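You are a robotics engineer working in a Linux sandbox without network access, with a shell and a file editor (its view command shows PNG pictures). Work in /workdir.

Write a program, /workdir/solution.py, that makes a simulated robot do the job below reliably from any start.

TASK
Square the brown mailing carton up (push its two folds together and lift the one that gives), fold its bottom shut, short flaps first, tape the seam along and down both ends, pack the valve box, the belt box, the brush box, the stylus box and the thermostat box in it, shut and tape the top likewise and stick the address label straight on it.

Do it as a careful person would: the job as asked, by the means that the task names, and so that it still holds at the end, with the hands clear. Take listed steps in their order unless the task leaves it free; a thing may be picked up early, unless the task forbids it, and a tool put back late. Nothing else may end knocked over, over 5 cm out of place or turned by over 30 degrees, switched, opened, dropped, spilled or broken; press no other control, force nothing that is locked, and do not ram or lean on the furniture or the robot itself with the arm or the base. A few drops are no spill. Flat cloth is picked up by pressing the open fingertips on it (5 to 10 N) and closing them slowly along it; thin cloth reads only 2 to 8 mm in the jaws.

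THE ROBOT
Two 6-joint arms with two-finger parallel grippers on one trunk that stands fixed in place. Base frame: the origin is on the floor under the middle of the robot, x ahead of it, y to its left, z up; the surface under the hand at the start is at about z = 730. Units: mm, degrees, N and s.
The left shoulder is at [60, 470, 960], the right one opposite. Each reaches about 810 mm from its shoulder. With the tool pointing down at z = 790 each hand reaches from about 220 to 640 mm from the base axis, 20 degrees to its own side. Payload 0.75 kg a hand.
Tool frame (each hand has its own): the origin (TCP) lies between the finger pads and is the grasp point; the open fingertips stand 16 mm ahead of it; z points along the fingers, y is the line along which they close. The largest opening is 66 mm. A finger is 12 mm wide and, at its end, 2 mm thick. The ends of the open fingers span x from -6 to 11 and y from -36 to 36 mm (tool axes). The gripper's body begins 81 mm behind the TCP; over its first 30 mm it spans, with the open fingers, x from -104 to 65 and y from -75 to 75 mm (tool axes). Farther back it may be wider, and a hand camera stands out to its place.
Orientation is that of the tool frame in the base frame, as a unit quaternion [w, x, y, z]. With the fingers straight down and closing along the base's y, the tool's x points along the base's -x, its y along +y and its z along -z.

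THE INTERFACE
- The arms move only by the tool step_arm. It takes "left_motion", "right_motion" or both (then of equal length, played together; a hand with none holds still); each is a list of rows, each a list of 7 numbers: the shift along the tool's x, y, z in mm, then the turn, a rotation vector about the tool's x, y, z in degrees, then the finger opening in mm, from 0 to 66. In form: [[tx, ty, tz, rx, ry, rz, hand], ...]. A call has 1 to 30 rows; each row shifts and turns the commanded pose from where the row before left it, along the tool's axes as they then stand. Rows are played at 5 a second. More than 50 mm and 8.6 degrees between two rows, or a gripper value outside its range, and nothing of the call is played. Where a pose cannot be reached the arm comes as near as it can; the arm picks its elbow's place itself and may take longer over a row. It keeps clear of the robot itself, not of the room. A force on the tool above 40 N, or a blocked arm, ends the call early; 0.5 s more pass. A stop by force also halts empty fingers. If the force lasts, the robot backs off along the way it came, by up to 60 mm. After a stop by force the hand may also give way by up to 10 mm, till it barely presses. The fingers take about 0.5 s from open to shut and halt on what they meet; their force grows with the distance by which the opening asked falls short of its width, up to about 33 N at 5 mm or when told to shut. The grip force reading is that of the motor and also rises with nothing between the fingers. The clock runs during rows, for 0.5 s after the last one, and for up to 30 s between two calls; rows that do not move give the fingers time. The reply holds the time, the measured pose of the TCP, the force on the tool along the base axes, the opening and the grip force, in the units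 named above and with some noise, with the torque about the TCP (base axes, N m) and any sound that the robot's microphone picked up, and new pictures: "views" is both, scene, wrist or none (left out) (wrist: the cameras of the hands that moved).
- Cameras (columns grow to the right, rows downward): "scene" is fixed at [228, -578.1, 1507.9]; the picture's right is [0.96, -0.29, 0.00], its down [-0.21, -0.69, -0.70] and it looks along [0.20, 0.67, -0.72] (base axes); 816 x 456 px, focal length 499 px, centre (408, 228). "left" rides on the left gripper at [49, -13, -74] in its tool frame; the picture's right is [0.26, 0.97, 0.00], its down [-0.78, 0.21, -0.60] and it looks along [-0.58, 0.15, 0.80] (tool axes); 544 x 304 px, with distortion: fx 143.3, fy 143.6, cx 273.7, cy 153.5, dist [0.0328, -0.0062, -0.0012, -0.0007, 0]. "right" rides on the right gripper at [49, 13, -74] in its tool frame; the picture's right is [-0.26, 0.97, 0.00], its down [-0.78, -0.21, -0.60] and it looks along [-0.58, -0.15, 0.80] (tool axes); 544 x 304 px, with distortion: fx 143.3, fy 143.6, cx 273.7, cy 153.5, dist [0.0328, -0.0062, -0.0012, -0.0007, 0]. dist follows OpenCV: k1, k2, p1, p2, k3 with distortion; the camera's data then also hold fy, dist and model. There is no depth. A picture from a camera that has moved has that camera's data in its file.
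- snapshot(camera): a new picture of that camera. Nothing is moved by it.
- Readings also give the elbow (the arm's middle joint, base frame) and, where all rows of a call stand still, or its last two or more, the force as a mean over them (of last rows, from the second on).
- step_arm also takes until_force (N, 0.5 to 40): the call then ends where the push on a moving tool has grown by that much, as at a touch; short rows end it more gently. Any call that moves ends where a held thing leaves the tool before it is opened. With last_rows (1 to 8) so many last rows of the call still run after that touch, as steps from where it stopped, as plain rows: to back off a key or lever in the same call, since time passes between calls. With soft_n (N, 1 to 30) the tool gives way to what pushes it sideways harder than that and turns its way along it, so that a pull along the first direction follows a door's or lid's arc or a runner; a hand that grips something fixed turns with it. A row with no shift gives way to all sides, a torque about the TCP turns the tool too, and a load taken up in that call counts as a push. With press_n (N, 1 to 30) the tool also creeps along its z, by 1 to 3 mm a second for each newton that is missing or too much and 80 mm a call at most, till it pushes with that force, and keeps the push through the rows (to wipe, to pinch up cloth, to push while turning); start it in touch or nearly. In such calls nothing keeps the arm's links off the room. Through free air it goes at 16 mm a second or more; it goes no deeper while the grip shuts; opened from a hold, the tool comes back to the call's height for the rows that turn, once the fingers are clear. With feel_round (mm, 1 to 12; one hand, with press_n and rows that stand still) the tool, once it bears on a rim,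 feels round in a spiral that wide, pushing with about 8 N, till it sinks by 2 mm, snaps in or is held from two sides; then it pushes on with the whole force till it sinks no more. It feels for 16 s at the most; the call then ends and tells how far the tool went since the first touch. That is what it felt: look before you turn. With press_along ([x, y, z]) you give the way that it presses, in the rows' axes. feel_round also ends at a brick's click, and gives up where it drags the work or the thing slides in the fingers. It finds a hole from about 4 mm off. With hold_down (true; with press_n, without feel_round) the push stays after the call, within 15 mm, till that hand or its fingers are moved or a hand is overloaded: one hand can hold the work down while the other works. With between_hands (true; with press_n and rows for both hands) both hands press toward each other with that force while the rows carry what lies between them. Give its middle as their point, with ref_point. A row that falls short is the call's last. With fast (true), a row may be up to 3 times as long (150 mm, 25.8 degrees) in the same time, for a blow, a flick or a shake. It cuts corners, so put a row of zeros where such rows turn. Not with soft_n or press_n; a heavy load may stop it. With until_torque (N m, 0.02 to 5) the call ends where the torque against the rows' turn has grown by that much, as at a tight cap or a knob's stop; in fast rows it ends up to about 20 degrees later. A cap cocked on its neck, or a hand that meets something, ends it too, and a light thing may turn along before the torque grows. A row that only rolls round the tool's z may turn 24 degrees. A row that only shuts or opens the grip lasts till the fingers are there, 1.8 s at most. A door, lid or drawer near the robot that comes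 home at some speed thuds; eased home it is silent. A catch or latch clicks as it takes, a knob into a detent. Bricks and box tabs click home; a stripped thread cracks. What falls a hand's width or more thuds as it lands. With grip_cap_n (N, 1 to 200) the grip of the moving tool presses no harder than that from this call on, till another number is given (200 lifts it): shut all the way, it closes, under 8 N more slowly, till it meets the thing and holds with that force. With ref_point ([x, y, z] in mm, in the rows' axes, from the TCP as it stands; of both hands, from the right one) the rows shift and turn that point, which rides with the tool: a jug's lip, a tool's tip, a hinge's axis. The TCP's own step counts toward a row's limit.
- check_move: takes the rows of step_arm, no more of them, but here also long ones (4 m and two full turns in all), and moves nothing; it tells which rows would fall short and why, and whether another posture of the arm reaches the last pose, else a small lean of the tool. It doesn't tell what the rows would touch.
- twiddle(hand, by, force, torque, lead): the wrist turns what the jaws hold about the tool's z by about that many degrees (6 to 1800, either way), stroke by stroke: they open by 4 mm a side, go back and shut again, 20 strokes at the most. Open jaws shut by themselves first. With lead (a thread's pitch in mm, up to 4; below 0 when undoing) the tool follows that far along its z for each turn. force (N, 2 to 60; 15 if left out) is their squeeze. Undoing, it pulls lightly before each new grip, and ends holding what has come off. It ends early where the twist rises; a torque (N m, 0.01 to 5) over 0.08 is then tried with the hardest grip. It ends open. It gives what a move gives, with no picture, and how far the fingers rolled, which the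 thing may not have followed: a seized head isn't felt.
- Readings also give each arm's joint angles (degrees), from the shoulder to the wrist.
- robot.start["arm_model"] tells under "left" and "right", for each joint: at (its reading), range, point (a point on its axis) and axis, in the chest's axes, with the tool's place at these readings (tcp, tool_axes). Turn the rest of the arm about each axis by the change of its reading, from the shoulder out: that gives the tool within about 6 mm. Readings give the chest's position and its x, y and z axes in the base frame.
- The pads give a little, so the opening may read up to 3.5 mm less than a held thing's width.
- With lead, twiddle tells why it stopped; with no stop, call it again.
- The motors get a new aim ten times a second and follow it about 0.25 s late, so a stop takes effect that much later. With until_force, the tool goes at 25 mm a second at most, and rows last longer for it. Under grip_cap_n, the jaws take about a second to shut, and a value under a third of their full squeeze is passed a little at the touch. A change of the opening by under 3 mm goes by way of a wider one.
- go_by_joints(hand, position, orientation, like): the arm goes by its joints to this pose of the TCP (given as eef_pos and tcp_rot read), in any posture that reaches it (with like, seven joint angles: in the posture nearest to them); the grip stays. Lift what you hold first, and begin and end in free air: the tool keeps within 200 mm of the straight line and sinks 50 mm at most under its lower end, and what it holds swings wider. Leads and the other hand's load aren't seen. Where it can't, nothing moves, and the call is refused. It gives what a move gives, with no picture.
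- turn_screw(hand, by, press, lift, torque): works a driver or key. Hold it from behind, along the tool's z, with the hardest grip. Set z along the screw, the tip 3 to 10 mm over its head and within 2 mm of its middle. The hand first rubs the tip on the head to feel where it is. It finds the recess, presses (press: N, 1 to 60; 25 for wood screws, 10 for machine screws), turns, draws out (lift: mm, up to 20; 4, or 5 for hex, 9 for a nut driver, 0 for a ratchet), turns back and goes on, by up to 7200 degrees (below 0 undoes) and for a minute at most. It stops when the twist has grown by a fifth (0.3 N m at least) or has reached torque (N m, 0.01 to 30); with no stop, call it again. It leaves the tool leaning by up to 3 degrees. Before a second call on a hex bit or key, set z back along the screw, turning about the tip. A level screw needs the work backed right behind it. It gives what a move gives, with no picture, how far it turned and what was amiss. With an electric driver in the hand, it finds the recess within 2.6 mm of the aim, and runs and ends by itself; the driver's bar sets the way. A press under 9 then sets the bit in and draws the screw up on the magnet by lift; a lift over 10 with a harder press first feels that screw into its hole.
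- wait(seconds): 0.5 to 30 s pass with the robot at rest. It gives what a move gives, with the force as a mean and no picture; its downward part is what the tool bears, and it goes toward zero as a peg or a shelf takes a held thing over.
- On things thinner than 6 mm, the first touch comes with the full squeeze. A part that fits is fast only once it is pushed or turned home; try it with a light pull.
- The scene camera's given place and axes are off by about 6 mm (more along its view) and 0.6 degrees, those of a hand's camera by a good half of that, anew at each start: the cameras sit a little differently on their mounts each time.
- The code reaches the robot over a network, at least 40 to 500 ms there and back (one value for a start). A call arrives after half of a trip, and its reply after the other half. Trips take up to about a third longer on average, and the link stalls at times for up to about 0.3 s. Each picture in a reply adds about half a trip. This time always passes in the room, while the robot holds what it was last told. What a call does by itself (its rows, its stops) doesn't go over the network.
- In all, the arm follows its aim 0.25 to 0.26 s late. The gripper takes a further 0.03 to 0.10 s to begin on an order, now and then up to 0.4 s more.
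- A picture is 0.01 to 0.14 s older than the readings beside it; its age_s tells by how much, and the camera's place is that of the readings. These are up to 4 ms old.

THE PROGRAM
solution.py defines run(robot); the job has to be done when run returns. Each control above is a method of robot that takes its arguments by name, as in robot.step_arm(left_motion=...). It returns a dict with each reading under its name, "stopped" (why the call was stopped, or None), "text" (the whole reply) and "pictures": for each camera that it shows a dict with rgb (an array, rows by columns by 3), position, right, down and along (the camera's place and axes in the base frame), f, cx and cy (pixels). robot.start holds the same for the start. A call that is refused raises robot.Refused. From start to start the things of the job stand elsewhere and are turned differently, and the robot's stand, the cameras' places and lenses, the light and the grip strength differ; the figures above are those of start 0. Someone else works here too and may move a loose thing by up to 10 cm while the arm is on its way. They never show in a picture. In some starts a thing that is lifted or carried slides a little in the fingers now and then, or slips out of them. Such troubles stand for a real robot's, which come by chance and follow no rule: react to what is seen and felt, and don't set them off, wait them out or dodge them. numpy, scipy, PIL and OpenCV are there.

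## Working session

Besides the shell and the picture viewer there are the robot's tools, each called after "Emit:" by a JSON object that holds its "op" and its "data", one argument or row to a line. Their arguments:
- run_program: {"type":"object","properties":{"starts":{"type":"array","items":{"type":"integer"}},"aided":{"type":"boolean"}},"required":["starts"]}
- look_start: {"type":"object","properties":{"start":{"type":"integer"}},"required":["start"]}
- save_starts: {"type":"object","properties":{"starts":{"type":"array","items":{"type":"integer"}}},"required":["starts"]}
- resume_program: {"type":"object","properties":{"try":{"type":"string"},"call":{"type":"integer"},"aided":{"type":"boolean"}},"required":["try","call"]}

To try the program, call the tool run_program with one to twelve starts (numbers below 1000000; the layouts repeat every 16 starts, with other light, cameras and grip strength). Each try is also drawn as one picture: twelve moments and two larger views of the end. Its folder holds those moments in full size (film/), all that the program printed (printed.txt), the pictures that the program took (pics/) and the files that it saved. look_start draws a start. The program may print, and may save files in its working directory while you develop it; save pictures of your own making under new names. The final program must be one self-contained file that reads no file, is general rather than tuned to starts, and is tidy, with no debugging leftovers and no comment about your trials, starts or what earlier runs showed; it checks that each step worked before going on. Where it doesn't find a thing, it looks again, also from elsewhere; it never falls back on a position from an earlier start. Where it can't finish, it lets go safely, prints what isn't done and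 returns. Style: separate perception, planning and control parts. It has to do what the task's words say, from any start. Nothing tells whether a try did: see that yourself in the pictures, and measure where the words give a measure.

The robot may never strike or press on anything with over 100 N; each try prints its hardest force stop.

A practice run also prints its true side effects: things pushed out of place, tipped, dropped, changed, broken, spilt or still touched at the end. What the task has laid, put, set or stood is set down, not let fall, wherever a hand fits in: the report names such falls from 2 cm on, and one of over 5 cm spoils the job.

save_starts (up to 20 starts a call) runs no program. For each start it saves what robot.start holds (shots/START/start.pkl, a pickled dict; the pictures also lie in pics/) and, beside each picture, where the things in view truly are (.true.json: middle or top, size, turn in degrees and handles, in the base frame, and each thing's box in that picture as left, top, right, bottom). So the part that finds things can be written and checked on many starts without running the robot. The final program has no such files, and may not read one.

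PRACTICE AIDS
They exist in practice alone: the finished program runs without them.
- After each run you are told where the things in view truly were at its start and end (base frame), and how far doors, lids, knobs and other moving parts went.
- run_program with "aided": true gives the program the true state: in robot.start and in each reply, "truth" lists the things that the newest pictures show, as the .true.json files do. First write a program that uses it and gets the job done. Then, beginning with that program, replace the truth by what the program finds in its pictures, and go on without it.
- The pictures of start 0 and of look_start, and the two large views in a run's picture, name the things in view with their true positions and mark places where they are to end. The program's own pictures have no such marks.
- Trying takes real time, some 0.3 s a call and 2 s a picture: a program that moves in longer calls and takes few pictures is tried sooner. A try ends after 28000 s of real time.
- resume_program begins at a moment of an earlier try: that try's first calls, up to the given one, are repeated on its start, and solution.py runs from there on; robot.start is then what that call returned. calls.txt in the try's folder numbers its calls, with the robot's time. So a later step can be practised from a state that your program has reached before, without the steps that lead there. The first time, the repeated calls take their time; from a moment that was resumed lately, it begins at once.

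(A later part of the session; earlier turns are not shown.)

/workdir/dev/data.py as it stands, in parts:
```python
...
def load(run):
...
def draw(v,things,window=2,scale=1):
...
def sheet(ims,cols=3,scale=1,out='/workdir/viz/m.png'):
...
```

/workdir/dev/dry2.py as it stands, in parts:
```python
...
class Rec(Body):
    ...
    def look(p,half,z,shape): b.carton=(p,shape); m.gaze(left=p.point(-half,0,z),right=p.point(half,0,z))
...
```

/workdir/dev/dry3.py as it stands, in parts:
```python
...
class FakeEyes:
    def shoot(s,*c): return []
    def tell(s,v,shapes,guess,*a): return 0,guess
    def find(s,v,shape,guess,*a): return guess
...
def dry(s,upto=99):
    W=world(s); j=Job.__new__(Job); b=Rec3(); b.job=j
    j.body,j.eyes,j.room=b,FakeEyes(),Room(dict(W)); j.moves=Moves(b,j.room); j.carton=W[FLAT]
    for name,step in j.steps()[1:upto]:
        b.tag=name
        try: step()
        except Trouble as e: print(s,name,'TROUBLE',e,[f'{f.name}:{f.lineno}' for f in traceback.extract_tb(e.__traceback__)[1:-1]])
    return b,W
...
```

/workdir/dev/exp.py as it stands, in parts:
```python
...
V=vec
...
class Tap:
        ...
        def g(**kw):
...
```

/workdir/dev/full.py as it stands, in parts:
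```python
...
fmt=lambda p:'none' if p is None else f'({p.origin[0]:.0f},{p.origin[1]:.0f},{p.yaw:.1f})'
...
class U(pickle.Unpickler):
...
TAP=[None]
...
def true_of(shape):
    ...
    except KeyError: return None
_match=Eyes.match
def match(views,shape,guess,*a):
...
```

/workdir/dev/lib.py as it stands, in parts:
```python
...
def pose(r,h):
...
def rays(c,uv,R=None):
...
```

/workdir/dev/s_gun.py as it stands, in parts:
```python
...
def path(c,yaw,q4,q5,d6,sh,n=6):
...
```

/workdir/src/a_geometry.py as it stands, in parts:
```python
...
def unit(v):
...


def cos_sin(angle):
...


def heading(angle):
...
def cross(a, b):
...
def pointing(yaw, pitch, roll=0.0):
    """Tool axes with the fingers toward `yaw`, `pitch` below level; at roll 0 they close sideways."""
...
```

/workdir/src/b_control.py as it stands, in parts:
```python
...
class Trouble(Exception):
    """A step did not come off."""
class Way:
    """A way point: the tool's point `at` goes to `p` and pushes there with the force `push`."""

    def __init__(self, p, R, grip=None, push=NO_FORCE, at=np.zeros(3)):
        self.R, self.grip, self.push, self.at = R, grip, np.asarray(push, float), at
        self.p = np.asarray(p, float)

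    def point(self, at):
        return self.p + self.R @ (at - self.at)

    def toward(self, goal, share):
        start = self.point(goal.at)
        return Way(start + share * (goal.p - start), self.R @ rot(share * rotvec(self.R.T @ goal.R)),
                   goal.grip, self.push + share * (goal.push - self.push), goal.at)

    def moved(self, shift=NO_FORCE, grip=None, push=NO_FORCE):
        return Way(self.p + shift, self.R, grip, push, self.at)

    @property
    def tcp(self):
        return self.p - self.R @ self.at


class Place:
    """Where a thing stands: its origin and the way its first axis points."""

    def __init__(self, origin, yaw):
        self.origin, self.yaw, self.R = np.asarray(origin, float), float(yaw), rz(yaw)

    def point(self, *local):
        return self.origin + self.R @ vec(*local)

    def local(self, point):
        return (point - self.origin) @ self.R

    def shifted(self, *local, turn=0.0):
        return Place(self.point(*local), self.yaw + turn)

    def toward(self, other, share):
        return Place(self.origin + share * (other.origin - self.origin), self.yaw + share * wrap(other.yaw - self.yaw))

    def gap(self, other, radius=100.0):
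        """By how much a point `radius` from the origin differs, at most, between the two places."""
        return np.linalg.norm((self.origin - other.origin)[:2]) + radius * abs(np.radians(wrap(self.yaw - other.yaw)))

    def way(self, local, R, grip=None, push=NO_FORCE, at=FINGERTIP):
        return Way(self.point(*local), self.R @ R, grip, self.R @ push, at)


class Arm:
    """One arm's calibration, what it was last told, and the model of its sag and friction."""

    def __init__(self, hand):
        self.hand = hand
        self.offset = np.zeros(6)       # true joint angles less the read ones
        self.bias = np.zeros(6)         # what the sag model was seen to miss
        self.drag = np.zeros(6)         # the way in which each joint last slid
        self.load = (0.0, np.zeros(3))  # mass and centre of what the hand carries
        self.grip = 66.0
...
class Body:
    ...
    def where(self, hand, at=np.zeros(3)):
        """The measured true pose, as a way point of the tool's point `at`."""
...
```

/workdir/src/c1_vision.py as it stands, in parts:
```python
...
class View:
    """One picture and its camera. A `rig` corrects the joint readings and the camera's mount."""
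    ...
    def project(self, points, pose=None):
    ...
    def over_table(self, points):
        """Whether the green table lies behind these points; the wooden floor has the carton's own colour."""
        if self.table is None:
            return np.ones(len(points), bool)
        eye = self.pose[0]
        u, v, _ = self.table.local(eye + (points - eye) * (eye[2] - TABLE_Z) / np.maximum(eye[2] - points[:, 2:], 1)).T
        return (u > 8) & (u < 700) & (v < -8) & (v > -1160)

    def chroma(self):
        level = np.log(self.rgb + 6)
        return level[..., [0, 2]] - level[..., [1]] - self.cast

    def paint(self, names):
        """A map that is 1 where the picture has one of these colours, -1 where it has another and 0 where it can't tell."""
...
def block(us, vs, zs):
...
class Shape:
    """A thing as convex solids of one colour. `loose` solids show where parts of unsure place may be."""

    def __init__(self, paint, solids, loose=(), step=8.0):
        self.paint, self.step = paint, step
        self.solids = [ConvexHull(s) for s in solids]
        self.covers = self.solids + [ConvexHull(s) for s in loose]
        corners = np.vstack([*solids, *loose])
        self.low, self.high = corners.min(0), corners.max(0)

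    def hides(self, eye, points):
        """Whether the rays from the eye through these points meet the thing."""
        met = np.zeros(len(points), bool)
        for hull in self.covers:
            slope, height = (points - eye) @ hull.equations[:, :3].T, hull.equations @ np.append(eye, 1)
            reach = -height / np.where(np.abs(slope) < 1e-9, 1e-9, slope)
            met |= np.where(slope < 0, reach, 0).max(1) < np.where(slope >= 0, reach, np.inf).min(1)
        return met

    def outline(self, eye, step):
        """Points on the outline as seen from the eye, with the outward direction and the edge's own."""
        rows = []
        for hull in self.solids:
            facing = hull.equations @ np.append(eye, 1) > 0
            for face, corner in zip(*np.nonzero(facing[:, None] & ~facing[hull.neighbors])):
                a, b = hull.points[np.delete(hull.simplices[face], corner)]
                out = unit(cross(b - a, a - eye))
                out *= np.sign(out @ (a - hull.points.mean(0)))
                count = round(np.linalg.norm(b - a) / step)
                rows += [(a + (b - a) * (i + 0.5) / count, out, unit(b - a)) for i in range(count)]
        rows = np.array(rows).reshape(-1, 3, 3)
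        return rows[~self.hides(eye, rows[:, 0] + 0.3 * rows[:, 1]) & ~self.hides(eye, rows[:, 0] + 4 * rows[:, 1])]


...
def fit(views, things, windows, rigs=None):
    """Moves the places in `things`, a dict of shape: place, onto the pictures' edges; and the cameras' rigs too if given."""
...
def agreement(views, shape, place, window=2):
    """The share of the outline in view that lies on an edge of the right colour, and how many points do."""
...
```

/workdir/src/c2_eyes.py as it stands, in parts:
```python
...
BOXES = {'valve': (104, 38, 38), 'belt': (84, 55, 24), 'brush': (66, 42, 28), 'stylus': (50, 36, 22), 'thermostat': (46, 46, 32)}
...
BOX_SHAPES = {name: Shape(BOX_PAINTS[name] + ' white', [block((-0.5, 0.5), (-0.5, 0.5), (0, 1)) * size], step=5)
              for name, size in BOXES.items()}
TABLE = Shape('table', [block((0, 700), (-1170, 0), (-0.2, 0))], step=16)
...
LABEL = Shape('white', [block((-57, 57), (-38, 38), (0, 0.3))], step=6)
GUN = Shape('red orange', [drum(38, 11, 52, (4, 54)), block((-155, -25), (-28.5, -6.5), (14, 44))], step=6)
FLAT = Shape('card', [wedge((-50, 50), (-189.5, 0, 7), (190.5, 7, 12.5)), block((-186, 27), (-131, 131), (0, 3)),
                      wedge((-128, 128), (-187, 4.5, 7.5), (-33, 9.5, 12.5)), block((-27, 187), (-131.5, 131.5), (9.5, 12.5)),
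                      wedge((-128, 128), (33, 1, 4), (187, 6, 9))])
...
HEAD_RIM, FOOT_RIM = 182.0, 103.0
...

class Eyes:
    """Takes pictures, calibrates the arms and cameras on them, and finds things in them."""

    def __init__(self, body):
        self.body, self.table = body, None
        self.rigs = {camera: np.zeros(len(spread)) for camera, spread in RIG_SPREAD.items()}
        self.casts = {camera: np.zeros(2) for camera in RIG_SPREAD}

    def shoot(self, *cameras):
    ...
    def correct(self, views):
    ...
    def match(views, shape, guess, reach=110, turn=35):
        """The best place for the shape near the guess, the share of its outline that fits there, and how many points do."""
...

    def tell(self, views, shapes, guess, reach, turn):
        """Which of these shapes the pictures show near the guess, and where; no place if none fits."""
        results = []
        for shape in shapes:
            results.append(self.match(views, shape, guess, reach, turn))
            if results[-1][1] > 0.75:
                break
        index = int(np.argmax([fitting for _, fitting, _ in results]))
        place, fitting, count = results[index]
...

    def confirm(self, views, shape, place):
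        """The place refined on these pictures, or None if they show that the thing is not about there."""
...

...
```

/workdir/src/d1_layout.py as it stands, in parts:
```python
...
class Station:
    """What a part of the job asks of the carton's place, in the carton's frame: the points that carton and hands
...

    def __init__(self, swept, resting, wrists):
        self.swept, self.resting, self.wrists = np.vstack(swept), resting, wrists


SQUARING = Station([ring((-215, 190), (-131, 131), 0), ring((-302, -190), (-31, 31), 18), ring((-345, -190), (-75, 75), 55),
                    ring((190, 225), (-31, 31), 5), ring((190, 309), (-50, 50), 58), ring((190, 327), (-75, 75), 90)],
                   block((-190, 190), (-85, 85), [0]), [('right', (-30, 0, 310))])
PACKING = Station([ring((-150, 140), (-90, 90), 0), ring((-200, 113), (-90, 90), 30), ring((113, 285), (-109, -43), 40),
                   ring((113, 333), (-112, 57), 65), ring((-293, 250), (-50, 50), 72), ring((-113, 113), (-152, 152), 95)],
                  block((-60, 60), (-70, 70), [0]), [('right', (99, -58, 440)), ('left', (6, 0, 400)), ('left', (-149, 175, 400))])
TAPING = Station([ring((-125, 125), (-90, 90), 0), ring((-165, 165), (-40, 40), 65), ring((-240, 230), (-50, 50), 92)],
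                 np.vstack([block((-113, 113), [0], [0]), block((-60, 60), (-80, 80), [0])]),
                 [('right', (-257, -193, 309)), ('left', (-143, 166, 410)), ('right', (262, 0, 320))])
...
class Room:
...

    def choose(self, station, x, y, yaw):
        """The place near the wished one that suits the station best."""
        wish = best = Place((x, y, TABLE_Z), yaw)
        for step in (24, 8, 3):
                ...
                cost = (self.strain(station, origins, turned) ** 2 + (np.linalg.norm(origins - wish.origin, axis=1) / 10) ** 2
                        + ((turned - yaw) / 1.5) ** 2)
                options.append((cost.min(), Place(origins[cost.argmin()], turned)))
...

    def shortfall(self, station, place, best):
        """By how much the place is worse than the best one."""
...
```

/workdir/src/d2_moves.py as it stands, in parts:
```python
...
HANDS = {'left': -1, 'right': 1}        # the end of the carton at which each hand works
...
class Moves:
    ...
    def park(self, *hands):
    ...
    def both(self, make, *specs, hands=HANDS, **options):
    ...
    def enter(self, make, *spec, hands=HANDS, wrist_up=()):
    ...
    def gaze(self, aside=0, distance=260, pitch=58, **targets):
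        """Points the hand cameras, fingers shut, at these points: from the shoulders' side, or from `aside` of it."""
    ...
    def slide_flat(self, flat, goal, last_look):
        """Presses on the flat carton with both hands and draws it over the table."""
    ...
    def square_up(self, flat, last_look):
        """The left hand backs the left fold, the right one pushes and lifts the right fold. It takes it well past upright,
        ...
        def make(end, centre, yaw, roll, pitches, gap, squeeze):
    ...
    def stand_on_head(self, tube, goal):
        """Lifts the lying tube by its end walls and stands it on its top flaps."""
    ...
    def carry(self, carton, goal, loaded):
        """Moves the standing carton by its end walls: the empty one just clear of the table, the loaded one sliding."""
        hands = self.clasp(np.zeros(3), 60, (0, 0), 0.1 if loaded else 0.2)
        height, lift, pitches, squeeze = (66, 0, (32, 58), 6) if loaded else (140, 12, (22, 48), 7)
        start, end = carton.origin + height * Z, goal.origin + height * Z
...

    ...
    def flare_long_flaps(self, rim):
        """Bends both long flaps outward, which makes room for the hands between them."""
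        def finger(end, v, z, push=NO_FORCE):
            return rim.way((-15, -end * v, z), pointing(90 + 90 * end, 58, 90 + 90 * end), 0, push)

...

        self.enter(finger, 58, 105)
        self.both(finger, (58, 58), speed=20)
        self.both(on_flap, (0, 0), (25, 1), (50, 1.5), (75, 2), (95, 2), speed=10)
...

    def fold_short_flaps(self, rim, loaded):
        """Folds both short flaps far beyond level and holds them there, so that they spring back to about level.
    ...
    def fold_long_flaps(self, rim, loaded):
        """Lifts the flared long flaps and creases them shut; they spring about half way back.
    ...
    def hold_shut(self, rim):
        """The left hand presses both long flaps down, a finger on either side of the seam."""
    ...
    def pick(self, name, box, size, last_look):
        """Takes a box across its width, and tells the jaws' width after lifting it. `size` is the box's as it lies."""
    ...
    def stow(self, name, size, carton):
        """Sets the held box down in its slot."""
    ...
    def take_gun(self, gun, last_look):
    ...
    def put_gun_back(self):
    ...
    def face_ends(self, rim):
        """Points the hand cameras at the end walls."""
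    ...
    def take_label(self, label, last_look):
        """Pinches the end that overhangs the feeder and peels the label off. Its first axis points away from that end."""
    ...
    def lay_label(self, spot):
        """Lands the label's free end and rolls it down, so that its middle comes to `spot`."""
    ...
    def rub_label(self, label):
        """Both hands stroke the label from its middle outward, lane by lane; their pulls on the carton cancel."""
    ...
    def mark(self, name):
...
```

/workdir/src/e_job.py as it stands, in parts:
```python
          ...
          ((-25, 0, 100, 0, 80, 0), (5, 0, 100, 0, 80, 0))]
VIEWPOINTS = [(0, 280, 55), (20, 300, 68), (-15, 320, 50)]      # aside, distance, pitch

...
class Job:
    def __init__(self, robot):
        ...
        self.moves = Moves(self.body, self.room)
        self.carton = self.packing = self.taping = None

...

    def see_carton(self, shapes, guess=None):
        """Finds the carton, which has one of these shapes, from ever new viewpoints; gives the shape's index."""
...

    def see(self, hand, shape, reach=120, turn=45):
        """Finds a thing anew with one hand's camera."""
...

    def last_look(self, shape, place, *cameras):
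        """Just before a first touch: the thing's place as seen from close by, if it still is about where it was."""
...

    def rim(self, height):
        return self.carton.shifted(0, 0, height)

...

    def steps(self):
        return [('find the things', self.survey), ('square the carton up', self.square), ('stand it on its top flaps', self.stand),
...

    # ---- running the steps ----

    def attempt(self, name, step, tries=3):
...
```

View /workdir/viz/m.png

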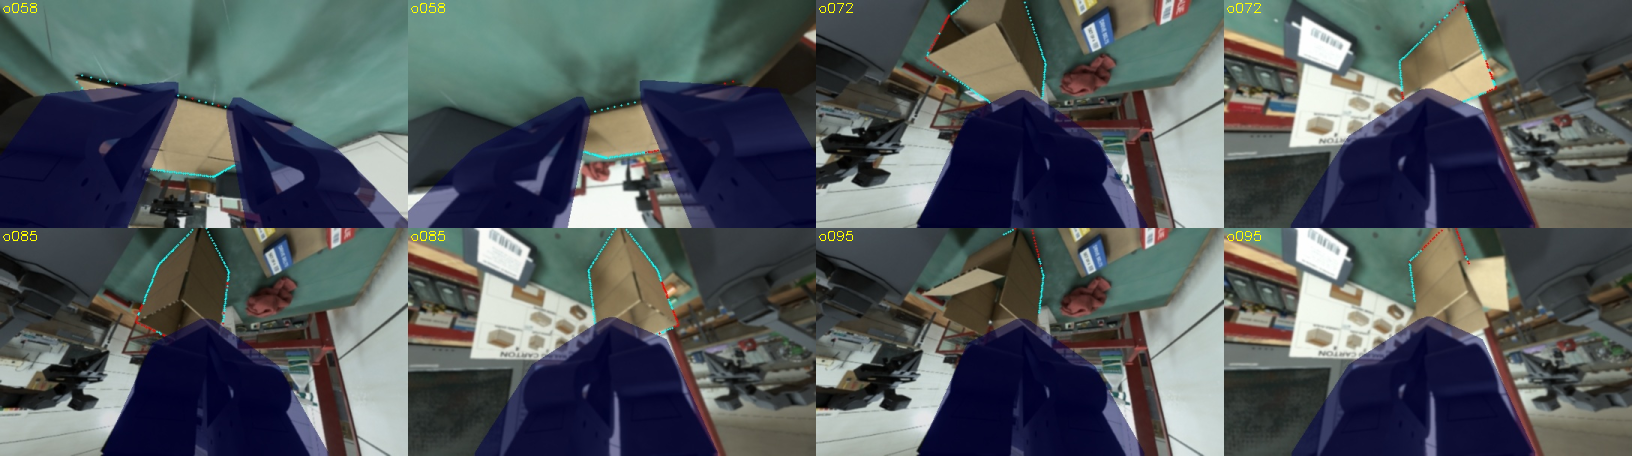

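```bash
cd /workdir && python3 - <<'E'
def rep(a,b):
    global s
    assert s.count(a)>=1,a
    s=s.replace(a,b)
p='src/c1_vision.py'; s=open(p).read()
rep('''        self.covers = self.solids + [ConvexHull(s) for s in loose]
        corners = np.vstack([*solids, *loose])
        self.low, self.high = corners.min(0), corners.max(0)
''','''        self.low, self.high = np.vstack(solids).min(0), np.vstack(solids).max(0)
''')
rep('''    """A thing as convex solids of one colour. `loose` solids show where parts of unsure place may be."""

    def __init__(self, paint, solids, loose=(), step=8.0):''','''    """A thing as convex solids of one colour."""

    def __init__(self, paint, solids, step=8.0):''')
rep("for hull in self.covers:","for hull in self.solids:")
rep("return (u > 8) & (u < 700) & (v < -8) & (v > -1160)","return (u > 8) & (u < 440) & (v < -8) & (v > -1160)")
rep('''    def chroma(self):''','''    def rays(self, pixels):
        """The directions in which these pixels look."""
        flat = bent = (pixels - self.centre) / self.focal
        for _ in range(4):
            r2 = np.minimum((flat ** 2).sum(-1, keepdims=True), 6)
            flat = bent / (1 + self.lens[0] * r2 + self.lens[1] * r2 * r2)
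        return np.insert(flat, 2, 1, axis=-1) @ self.pose[1].T

    def chroma(self):''')
s+='''

def moulded(views, paint, make, place, form, spreads):
    """Fits a jointed thing's silhouette to the area that has its colour. `make(**form)` gives its solids, and `spreads` says
    how far each of the form's angles may be from the expected one. Gives the place and the form that fit best."""
    evidence = []
    for view in views:
        colour = view.paint(paint)[::2, ::2]
        pixels = 2 * np.indices(colour.shape)[::-1].reshape(2, -1).T
        telling = view.over_table(view.pose[0] + 100 * view.rays(pixels)).reshape(colour.shape)
        evidence.append(np.where(telling, colour, np.minimum(colour, 0)))

    def unpack(x):
        return Place(place.origin + (*x[:2], 0), place.yaw + x[2]), {**form, **{k: form[k] + d for k, d in zip(spreads, x[3:])}}

    def score(x):
        at, angles = unpack(x)
        solids = [at.origin + (solid[:, None] + solid).reshape(-1, 3) / 2 @ at.R.T for solid in make(**angles)]
        total = -12 * np.abs(x[3:] / list(spreads.values())).sum()
        for view, colour in zip(views, evidence):
            mask = np.zeros(colour.shape, np.uint8)
            for solid in solids:
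                cv2.fillConvexPoly(mask, cv2.convexHull((8 * view.project(solid)).astype(np.int32)), 1, shift=4)
            total += colour[cv2.erode(mask, np.ones((2, 2), np.uint8)) > 0].sum()
        return total

    x = np.zeros(3 + len(spreads))
    best, axes = score(x), np.diag([12, 12, 6, *(spread / 3 for spread in spreads.values())])
    for scale, leaps in (1, (1, -1, 2, -2, 3, -3)), (0.5, (1, -1)), (0.5, (1, -1, 3, -3, 5, -5)), (0.25, (1, -1)), (0.12, (1, -1)):
        for axis in [*axes, axes[2] + 6 * np.eye(len(x))[3], *axes[:4]]:
            tried = [x + scale * leap * axis for leap in leaps]
            best, x = max([(best, x)] + [(score(t), t) for t in tried], key=lambda option: option[0])
    return unpack(x)
'''
open(p,'w').write(s)

p='src/c2_eyes.py'; s=open(p).read()
a=s.index('LEANS ='); b=s.index('class Eyes')
s=s[:a]+'''FLAPS = ('left', 'right', 'near', 'far')


def lying(skew):
    """The opened carton on its front wall, with the end walls leaning to the right by this angle."""
    c, s = cos_sin(skew)
    return [np.vstack([block((shift - 112, shift + 112), (-130, 130), [z]) for shift, z in ((-80 * s, 0), (80 * s, 3 + 163 * c))])]


def standing(rim, skew, left, right, near, far):
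    """The carton on its top flaps or on its bottom. The upper flaps are at 0 degrees when upright and at 90 when shut."""
    c, s = cos_sin(skew)
    along, across = 113 * X, 83 * vec(s, c, 0)
    solids = [np.array([a * along + b * across + z * Z for a in (-1, 1) for b in (-1, 1) for z in (0, rim)])]
    for angle, middle, hinge in (left, -along, across), (right, along, across), (near, -across, along), (far, across, along):
        inward = unit(cross(Z, hinge)) * -np.sign(cross(Z, hinge) @ middle)
        c, s = cos_sin(angle)
        solids.append(np.array([middle + rim * Z + a * hinge + b * (c * Z + s * inward) + t * (c * inward - s * Z)
                                for a in (-0.97, 0.97) for b in (0, 79) for t in (0, 3)]))
    return solids


'''+s[b:]
a=s.index('    def tell(self'); b=s.index('    def confirm(self')
s=s[:a]+'''    def carton(self, views, make, form, guess, reach, turn):
        """The opened carton's place and angles, the share of its outline that fits them, and how many points do."""
        place = self.match(views, Shape('card orange', make(**form)), guess, reach, turn)[0]
        place, form = moulded(views, 'card orange', make, place, form, {'skew': 20, **{flap: 90 for flap in FLAPS if flap in form}})
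        things = {Shape('card orange', make(**form)): place}
        fit(views, things, (3, 2))
        (shape, place), = things.items()
        return place, form, *agreement(views, shape, place)

'''+s[b:]
open(p,'w').write(s)
E
cat > dev/off.py <<'E'
"""Offline access to the looks of a run."""
from full import *
import full
Eyes.match=staticmethod(full._match)
def looks(run):
    d=glob.glob(f'/workdir/runs/{run}*')[0]; L=pickle.load(open(d+'/log.pkl','rb'))
    u=U(open(sorted(glob.glob(d+'/ck_*.pkl'),key=os.path.getmtime)[-1],'rb')); u.tap=None; job=u.load()[0]; out={}; last=None; T={}; group=[]
    for r in L:
        if 'left_eef_pos' in r: last=r; group=[]
        for t in r.get('truth',[]): T[t['name']]=t
        for c,p in r.get('pictures',{}).items():
            v=View(c,p,last); v.raw=p['rgb']; group=group+[v]; out[r['n']]=(group,dict(T))
    return job,out
def true_carton(T):
    n='brown mailing carton'; g=lambda k:T.get(n+' '+k,{}).get('now',np.nan); t=T[n]; c=V(*t['centre']); lw=g('left wall')
    if c[2]<750: return Place(V(*(c+80*cos_sin(lw)[0]*heading(t['yaw']))[:2],730),t['yaw']),dict(skew=90-lw)
    head=c[2]>830; s=1 if head else -1; c=c+81.5*heading(t['yaw']+s*lw); k='bottom' if head else 'top'
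    return Place(V(*c[:2],730),t['yaw']),dict(skew=s*(90-lw),left=g(f'left {k} flap'),right=g(f'right {k} flap'),near=g(f"{'front' if head else 'back'} {k} flap"),far=g(f"{'back' if head else 'front'} {k} flap"))
E
cat > dev/t_mould.py <<'E'
from off import *
F=lambda rim,*a:dict(rim=rim,skew=0,**dict(zip(FLAPS,a))); ims=[]
for run,cases in (('058_start7',{77:dict(skew=0),91:F(182,0,0,0,0),102:F(182,0,0,-52,-52),114:F(182,90,90,-52,-52),125:F(182,90,90,51,51)}),
                  ('059_start3',{88:dict(skew=0),102:F(182,0,0,0,0),112:F(182,0,0,-52,-52),124:F(182,90,90,-52,-52)}),('059_start12',{72:dict(skew=0),85:F(182,0,0,0,0),95:F(182,0,0,-52,-52)})):
    job,L=looks(run); e=job.eyes; e.table=job.room.things[TABLE]
    for n,form in cases.items():
        views,T=L[n]; views=e.correct(views[:2]); p,tf=true_carton(T); make=standing if 'rim' in form else lying
        for f0 in [form]+([F(182,*[a for a in ((90,90,-52,-52) if form['left']==0 else (0,0,form['near'],0))])] if 'rim' in form else []):
            t0=time.time(); pl,f,sh,cnt=e.carton(views,make,f0,Place(p.origin+(8,-10,0),p.yaw+5),60,20)
            print(run,n,'ok ' if f0 is form else 'bad',fmt(pl),[round(f[k]) for k in tf],'%.2f'%sh,cnt,'true',fmt(p),[round(v) if v==v else '?' for v in tf.values()],'%.1fs'%(time.time()-t0))
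            if f0 is form and 'rim' in form: ims+=[draw(v,{Shape('card orange',make(**f)):pl}) for v in views]
sheet(ims[2:],4,.8)
E
cd dev && python3 t_mould.py
```

```text
058_start7 77 ok  (423,32,-89.1) [0] 0.92 120 true (419,37,-88.0) [-2] 0.1s
058_start7 91 ok  (387,48,-77.4) [1, 0, 0, 0, 0] 0.99 129 true (388,51,-78.0) [-1, 0, 0, 0, 0] 0.3s
058_start7 91 bad (387,47,-77.2) [0, 34, 34, -3, -11] 0.99 126 true (388,51,-78.0) [-1, 0, 0, 0, 0] 0.4s
058_start7 102 ok  (381,48,-89.0) [-7, 26, 19, -52, -48] 0.91 102 true (381,51,-88.0) [-7, 0, 2, -52, -54] 0.3s
058_start7 102 bad (380,49,-88.1) [-6, 38, 30, -52, -52] 0.90 103 true (381,51,-88.0) [-7, 0, 2, -52, -54] 0.4s
058_start7 114 ok  (379,54,-84.4) [0, 90, 90, -60, -48] 0.86 133 true (381,57,-86.0) [-2, 95, 86, -52, -54] 0.3s
058_start7 114 bad (379,54,-84.0) [0, 60, 52, -60, -19] 0.84 123 true (381,57,-86.0) [-2, 95, 86, -52, -54] 0.3s
058_start7 125 ok  (377,49,-76.6) [1, 90, 90, 55, 74] 0.87 135 true (377,52,-77.0) [1, 95, 88, 52, 51] 0.3s
058_start7 125 bad (378,49,-76.8) [0, 52, 60, 55, 34] 0.92 142 true (377,52,-77.0) [1, 95, 88, 52, 51] 0.3s
059_start3 88 ok  (370,13,-91.8) [-2] 0.88 175 true (372,14,-92.0) [-2] 0.1s
059_start3 102 ok  (359,44,-82.5) [0, 0, 0, 0, 0] 0.96 177 true (362,47,-82.0) [0, 0, 0, 0, 0] 0.3s
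059_start3 102 bad (359,45,-83.1) [1, 52, 8, 12, -3] 0.92 166 true (362,47,-82.0) [0, 0, 0, 0, 0] 0.4s
059_start3 112 ok  (360,52,-96.8) [-7, 4, 8, -52, -52] 0.80 142 true (359,52,-97.0) [-10, 0, 0, -49, -53] 0.4s
059_start3 112 bad (360,51,-96.6) [-7, 90, 4, -52, -52] 0.68 137 true (359,52,-97.0) [-10, 0, 0, -49, -53] 0.4s
059_start3 124 ok  (360,63,-97.2) [0, 90, 90, -52, -37] 0.83 187 true (360,63,-97.0) [-2, 95, 86, -49, -53] 0.3s
059_start3 124 bad (360,63,-97.2) [0, 64, 60, -52, 0] 0.84 189 true (360,63,-97.0) [-2, 95, 86, -49, -53] 0.4s
059_start12 72 ok  (360,68,-98.7) [-2] 0.89 189 true (363,67,-99.0) [-1] 0.1s
059_start12 85 ok  (350,61,-88.7) [2, 11, 8, -4, 4] 0.92 195 true (353,61,-88.0) [1, 1, 0, 0, 0] 0.3s
059_start12 85 bad (350,62,-88.9) [1, 56, 22, -3, -3] 0.88 185 true (353,61,-88.0) [1, 1, 0, 0, 0] 0.4s
059_start12 95 ok  (346,60,-97.5) [-8, 19, -11, -48, -48] 0.88 210 true (350,60,-98.0) [-10, 1, 0, -49, -52] 0.4s
059_start12 95 bad (348,60,-98.3) [-8, 52, -19, -52, -48] 0.86 205 true (350,60,-98.0) [-10, 1, 0, -49, -52] 0.4s
```

View /workdir/viz/m.png

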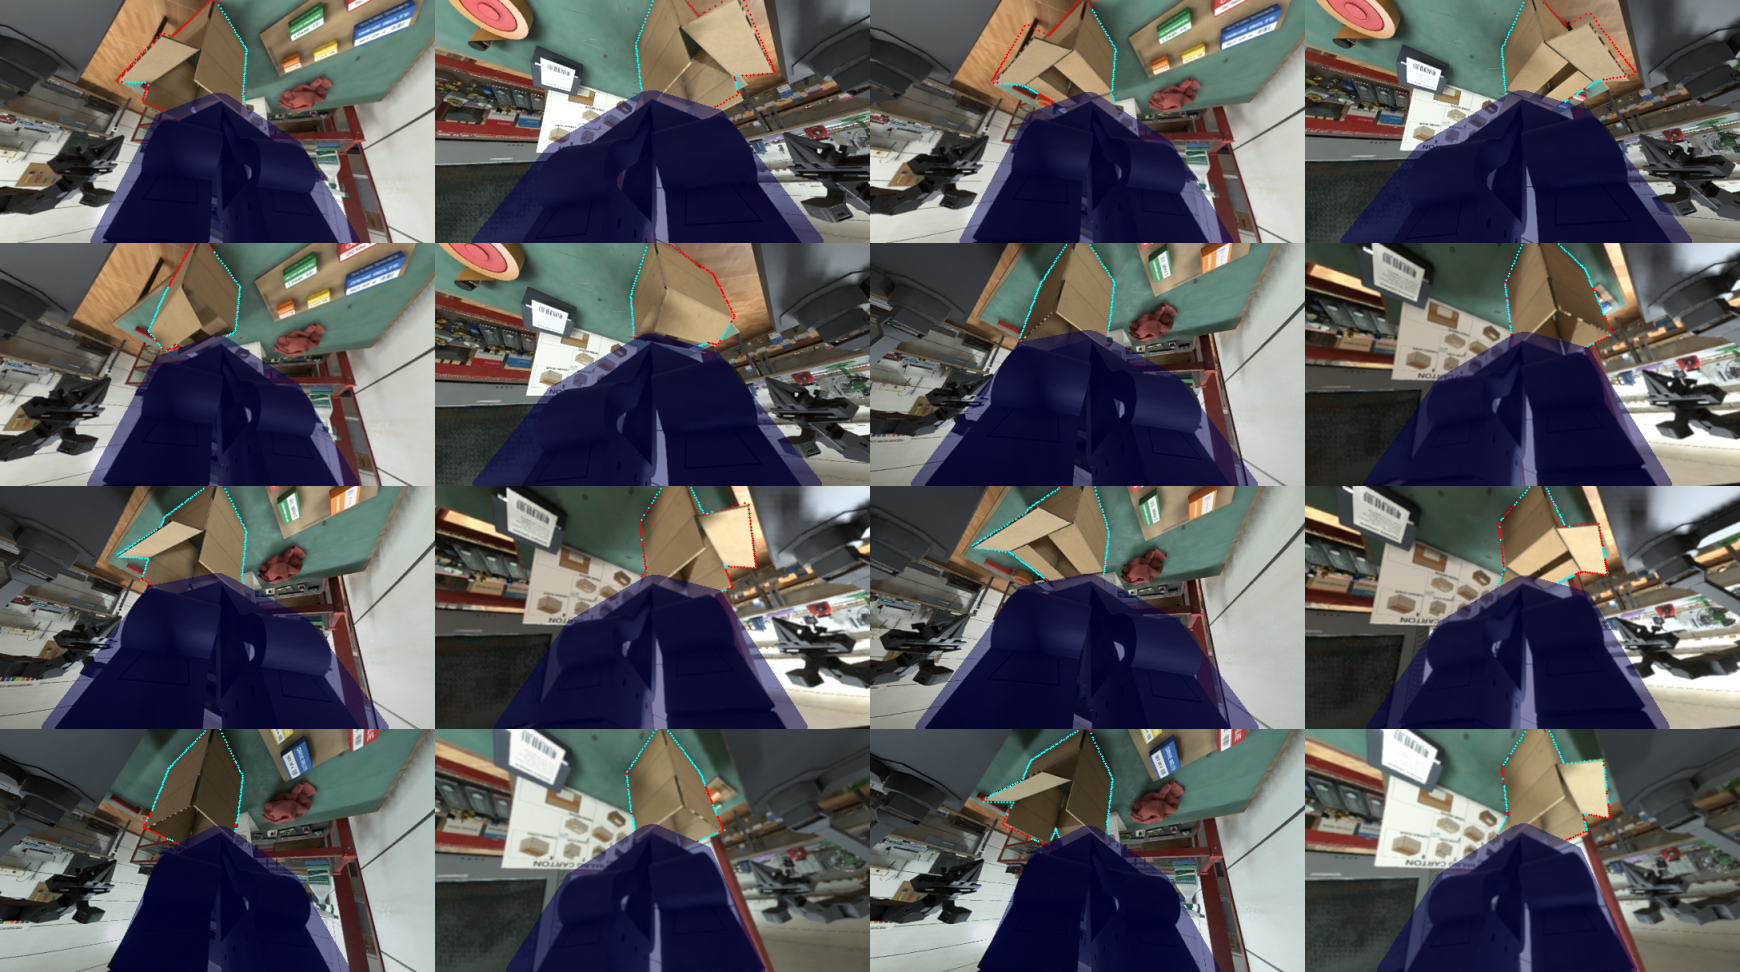

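```bash
cd /workdir && python3 - <<'E'
def rep(a,b):
    global s
    assert s.count(a)>=1,a
    s=s.replace(a,b)
p='src/c2_eyes.py'; s=open(p).read()
rep("{'skew': 20, **{flap: 90 for flap in FLAPS if flap in form}})","{k: v for k, v in SPREADS.items() if k in form})")
rep("FLAPS = ('left', 'right', 'near', 'far')","SPREADS = {'skew': 20, 'near': 90, 'far': 90}")
rep('''    def carton(self, views, make, form, guess, reach, turn):
        """The opened carton's place and angles, the share of its outline that fits them, and how many points do."""
        place = self.match(views, Shape('card orange', make(**form)), guess, reach, turn)[0]
        place, form = moulded(views, 'card orange', make, place, form, {k: v for k, v in SPREADS.items() if k in form})
        things = {Shape('card orange', make(**form)): place}
        fit(views, things, (3, 2))
        (shape, place), = things.items()
        return place, form, *agreement(views, shape, place)
''','''    def carton(self, views, form, guess, reach, turn):
        """The carton's place and angles, given those to be expected; None if the pictures don't show it so."""
        place = self.match(views, carton_shape(form), guess, reach, turn)[0]
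        if form:
            place, form = moulded(views, CARTON_PAINT, carton_solids, place, form, {k: SPREADS[k] for k in SPREADS if k in form})
        shape = carton_shape(form)
        things = {shape: place}
        fit(views, things, (3, 2))
        fitting, count = agreement(views, shape, things[shape])
        return (things[shape], form) if fitting >= 0.55 and count >= 40 else None
''')
rep('''class Eyes:''','''def carton_solids(**form):
    return standing(**form) if 'rim' in form else lying(**form)


def carton_shape(form):
    """The carton's shape for its form: no entry when flat, only the skew when opened, and all angles when it stands."""
    return Shape(CARTON_PAINT, carton_solids(**form)) if form else FLAT


class Eyes:''')
rep("SPREADS = {","CARTON_PAINT = 'card orange'\nSPREADS = {")
open(p,'w').write(s)

p='src/d2_moves.py'; s=open(p).read()
rep("return rim.way((-15, -end * v, z), pointing(90 + 90 * end, 58,","return rim.way((-12 - 10 * end, -end * v, z), pointing(90 + 90 * end, 58,")
rep("self.enter(finger, 58, 105)\n        self.both(finger, (58, 58), speed=20)","self.enter(finger, 60, 105)\n        self.both(finger, (60, 58), speed=20)")
rep("(66, 0, (32, 58), 6)","(66, 0, (32, 54), 6)")
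open(p,'w').write(s)

p='src/e_job.py'; s=open(p).read()
a=s.index('    def see_carton'); b=s.index('    def see(self')
s=s[:a]+'''    def expect(self, place=None, **angles):
        """Notes where the carton should be now, and which of its angles should have changed."""
        self.carton, self.form = place or self.carton, {**self.form, **angles}
        shape = carton_shape(self.form)
        self.room.carton = (self.carton, shape.low, shape.high)

    def see_carton(self, place=None, **angles):
        """Finds the carton, from ever new viewpoints, and gives the angles that it is seen to have."""
        self.expect(place, **angles)
        height = self.room.carton[2][2]
        for k, viewpoint in enumerate(VIEWPOINTS):
            self.moves.gaze(*viewpoint, **{hand: self.carton.point(60 * end, 0, 0.6 * height) for hand, end in HANDS.items()})
            seen = self.eyes.carton(self.eyes.shoot('left', 'right'), self.form, self.carton, 60 + 50 * k, 20 + 12 * k)
            if seen:
                self.expect(seen[0], **{k: v for k, v in seen[1].items() if k == 'skew'})
                return seen[1]
        raise Trouble('the carton is not to be seen as it should be')

'''+s[b:]
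a=s.index('    def rim(self'); b=s.index('    def steps(self')
s=s[:a]+'''    @property
    def rim(self):
        return self.carton.shifted(0, 0, self.form['rim'])

    @property
    def upright(self):
        return self.form['rim'] == FOOT_RIM

    # ---- the steps ----

    def square(self):
        def check():
            self.last_look(FLAT, self.carton, 'left', 'right')

        self.see_carton()
        spot = self.room.choose(SQUARING)
        for _ in range(3):
            if self.room.shortfall(SQUARING, self.carton, spot) < 11:
                break
            self.moves.slide_flat(self.carton, spot, check)
            self.see_carton(spot)
        if self.room.shortfall(SQUARING, self.carton, spot) > 18:
            raise Trouble('the flat carton does not come to a free place')
        self.moves.square_up(self.carton, check)
        self.see_carton(self.carton.shifted(-110, 0, 0), skew=0)

    def stand(self):
        goal = self.room.choose(PACKING)
        self.moves.stand_on_head(self.carton, goal)
        self.see_carton(goal, rim=HEAD_RIM, skew=0, **RAISED)

    def bring(self, station):
        """Moves the standing carton to where the next work can be done, which also squares it."""
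        goal = self.room.choose(station)
        for slack in 1, 1.5, 2.5:
            if self.room.shortfall(station, self.carton, goal) < 10 * slack and abs(self.form['skew']) < 5 * slack:
                return
            self.moves.carry(self.carton, goal, self.upright)
            self.see_carton(goal, skew=0)
        raise Trouble('the carton does not come to its place')

    def flare(self):
        self.bring(PACKING)
        self.moves.flare_long_flaps(self.rim)
        self.see_carton(near=-52, far=-52)

    def fold_short(self):
        self.bring(PACKING)
        self.moves.fold_short_flaps(self.rim, self.upright)
        self.see_carton(left=90, right=90)

    def fold_long(self):
        self.bring(PACKING)
        self.moves.fold_long_flaps(self.rim, self.upright)
        self.see_carton(near=51, far=51)

    def tape(self):
        self.bring(TAPING)
        self.moves.hold_shut(self.rim)
        self.moves.mark('held')
        self.expect(near=90, far=90)
        gun = self.see('right', GUN)
        self.moves.take_gun(gun, lambda: self.last_look(GUN, gun, 'right'))
        whole = self.moves.tape(self.rim)
        print('tape whole', whole)
        self.moves.park('left')
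        self.moves.put_gun_back()
        self.see_carton()
        self.moves.face_ends(self.rim)
        self.eyes.shoot('left', 'right')

    def turn_over(self):
        goal = self.room.choose(PACKING)
        self.moves.turn_over(self.carton, goal)
        self.see_carton(goal, rim=FOOT_RIM, skew=0, **RAISED)

    def pack(self, name):
        shape, size = BOX_SHAPES[name], BOXES[name]
        self.bring(PACKING)
        box = self.see('left', shape)
        width = self.moves.pick(name, box, size, lambda place: self.last_look(shape, place, 'left'))
        if not -4.5 < width - size[1] < 2:
            raise Trouble('the box is not in the fingers')
        del self.room.things[shape]
        self.moves.stow(name, size, self.carton)

    def label(self):
        self.bring(PACKING)
        label = self.see('right', LABEL)
        self.moves.take_label(label, lambda: self.eyes.confirm(self.eyes.shoot('right'), LABEL, label))
        self.moves.lay_label(self.rim.shifted(0, -41, 1.5))
        self.see_carton()
        self.moves.rub_label(self.rim.shifted(0, -41, 1.5))
        self.see_carton()

    def steps(self):
        def shutting(side):
            return [(f'fold the short {side} flaps', self.fold_short), (f'fold the long {side} flaps', self.fold_long),
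                    (f'tape the {side}', self.tape)]

        return [('find the things', self.survey), ('square the carton up', self.square), ('stand it on its top flaps', self.stand),
                ('spread the long bottom flaps', self.flare), *shutting('bottom'),
                ('turn the carton over', self.turn_over), ('spread the long top flaps', self.flare),
                *((f'pack the {name} box', lambda name=name: self.pack(name)) for name in BOXES),
                ('look', self.see_carton), *shutting('top'), ('stick the label on', self.label), ('clear the hands', self.moves.park)]
'''+s[s.index('\n    # ---- running the steps'):]
rep("self.carton = self.packing = self.taping = None","self.carton, self.form = None, {}")
rep("VIEWPOINTS = [(0, 280, 55), (20, 300, 68), (-15, 320, 50)]      # aside, distance, pitch","VIEWPOINTS = [(0, 320, 57), (20, 280, 68), (-15, 360, 50)]      # aside, distance, pitch\nRAISED = dict(left=0, right=0, near=0, far=0)")
open(p,'w').write(s)

p='src/d1_layout.py'; s=open(p).read()
rep('''    def __init__(self, swept, resting, wrists):
        self.swept, self.resting, self.wrists = np.vstack(swept), resting, wrists''','''    def __init__(self, x, y, yaw, swept, resting, wrists):
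        self.wish, self.swept, self.resting, self.wrists = Place((x, y, TABLE_Z), yaw), np.vstack(swept), resting, wrists''')
rep("SQUARING = Station([","SQUARING = Station(380, -80, -90,\n                   [")
rep("PACKING = Station([","PACKING = Station(360, 55, -76,\n                  [")
rep("TAPING = Station([","TAPING = Station(385, -30, -57,\n                 [")
rep("def choose(self, station, x, y, yaw):","def choose(self, station):")
rep("wish = best = Place((x, y, TABLE_Z), yaw)","wish = best = station.wish")
rep("((turned - yaw) / 1.5)","((turned - wish.yaw) / 1.5)")
open(p,'w').write(s)

p='dev/full.py'; s=open(p).read()
a=s.index('_match=Eyes.match'); b=s.index('_shoot=')
s=s[:a]+'''def true_carton(T):
    n='brown mailing carton'; g=lambda k:T.get(n+' '+k,{}).get('now',np.nan); t=T[n]; c=V(*t['centre']); lw=g('left wall')
    if c[2]<750: return Place(V(*(c+80*cos_sin(lw)[0]*heading(t['yaw']))[:2],730),t['yaw']),dict(skew=90-lw)
    head=c[2]>830; s=1 if head else -1; c=c+81.5*heading(t['yaw']+s*lw); k='bottom' if head else 'top'
    return Place(V(*c[:2],730),t['yaw']),dict(skew=s*(90-lw),left=g(f'left {k} flap'),right=g(f'right {k} flap'),near=g(f"{'front' if head else 'back'} {k} flap"),far=g(f"{'back' if head else 'front'} {k} flap"))
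def overlay(views,things):
    ims=[cv2.resize(draw(v,things),(544,304),interpolation=cv2.INTER_AREA) for v in views]; cv2.imwrite(f'o{TAP[0].n:03d}.jpg',np.hstack(ims))
_match=Eyes.match
def match(views,shape,guess,*a):
    r=_match(views,shape,guess,*a)
    if len(views)<6:
        if id(shape) in SN: print(f'  {TAP[0].n} see {SN[id(shape)]} {fmt(r[0])} {r[1]:.2f} {r[2]} guess {fmt(guess)} true {fmt(true_of(shape))}')
        overlay(views,{shape:r[0]})
    return r
Eyes.match=staticmethod(match)
_carton=Eyes.carton
def carton(s,views,form,guess,*a):
    r=_carton(s,views,form,guess,*a)
    if form:
        try: p,tf=true_carton(TAP[0].truth); t=f'true {fmt(p)} '+' '.join(f'{v:.0f}' for v in tf.values())
        except Exception: t=''
        if r: sh=carton_shape(r[1]); overlay(views,{sh:r[0]}); print(f'  {TAP[0].n} carton {fmt(r[0])}',*[round(r[1][k]) for k in SPREADS if k in form],'%.2f %d'%agreement(views,sh,r[0]),'guess',fmt(guess),t)
        else: print(f'  {TAP[0].n} carton NOT FOUND',t)
    return r
Eyes.carton=carton
'''+s[b:]
open(p,'w').write(s)
p='dev/off.py'; s=open(p).read()
s=s[:s.index('def true_carton')].replace("Eyes.match=staticmethod(full._match)","Eyes.match=staticmethod(full._match); Eyes.carton=full._carton")
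open(p,'w').write(s)
p='dev/dry3.py'; s=open(p).read()
rep("    def tell(s,v,shapes,guess,*a): return 0,guess","    def carton(s,v,form,guess,*a): return guess,form")
rep("j.carton=W[FLAT]","j.carton=W[FLAT]; j.form={}")
open(p,'w').write(s)
E
cd dev; python3 dry3.py 0 3 7 12 | grep -v 'whole'; cd ..; python3 -c "import solution"
```

```text
time 782.4999999999992
spread_long_bo flare_long_flaps~ hands 0=25 3=25 7=25 12=25
spread_long_to flare_long_flaps~ hands 0=25 3=25 7=25 12=25
pack_stylus_bo stow~ l:carton 0=18
square_carton_ square_up r:handle 7=8
packrmostat_bo stow~ l:carton 7=16
pack_belt_box stow~ l:carton 12=18
fold_long_top_ fold_long_flaps r:slab 12=7
```

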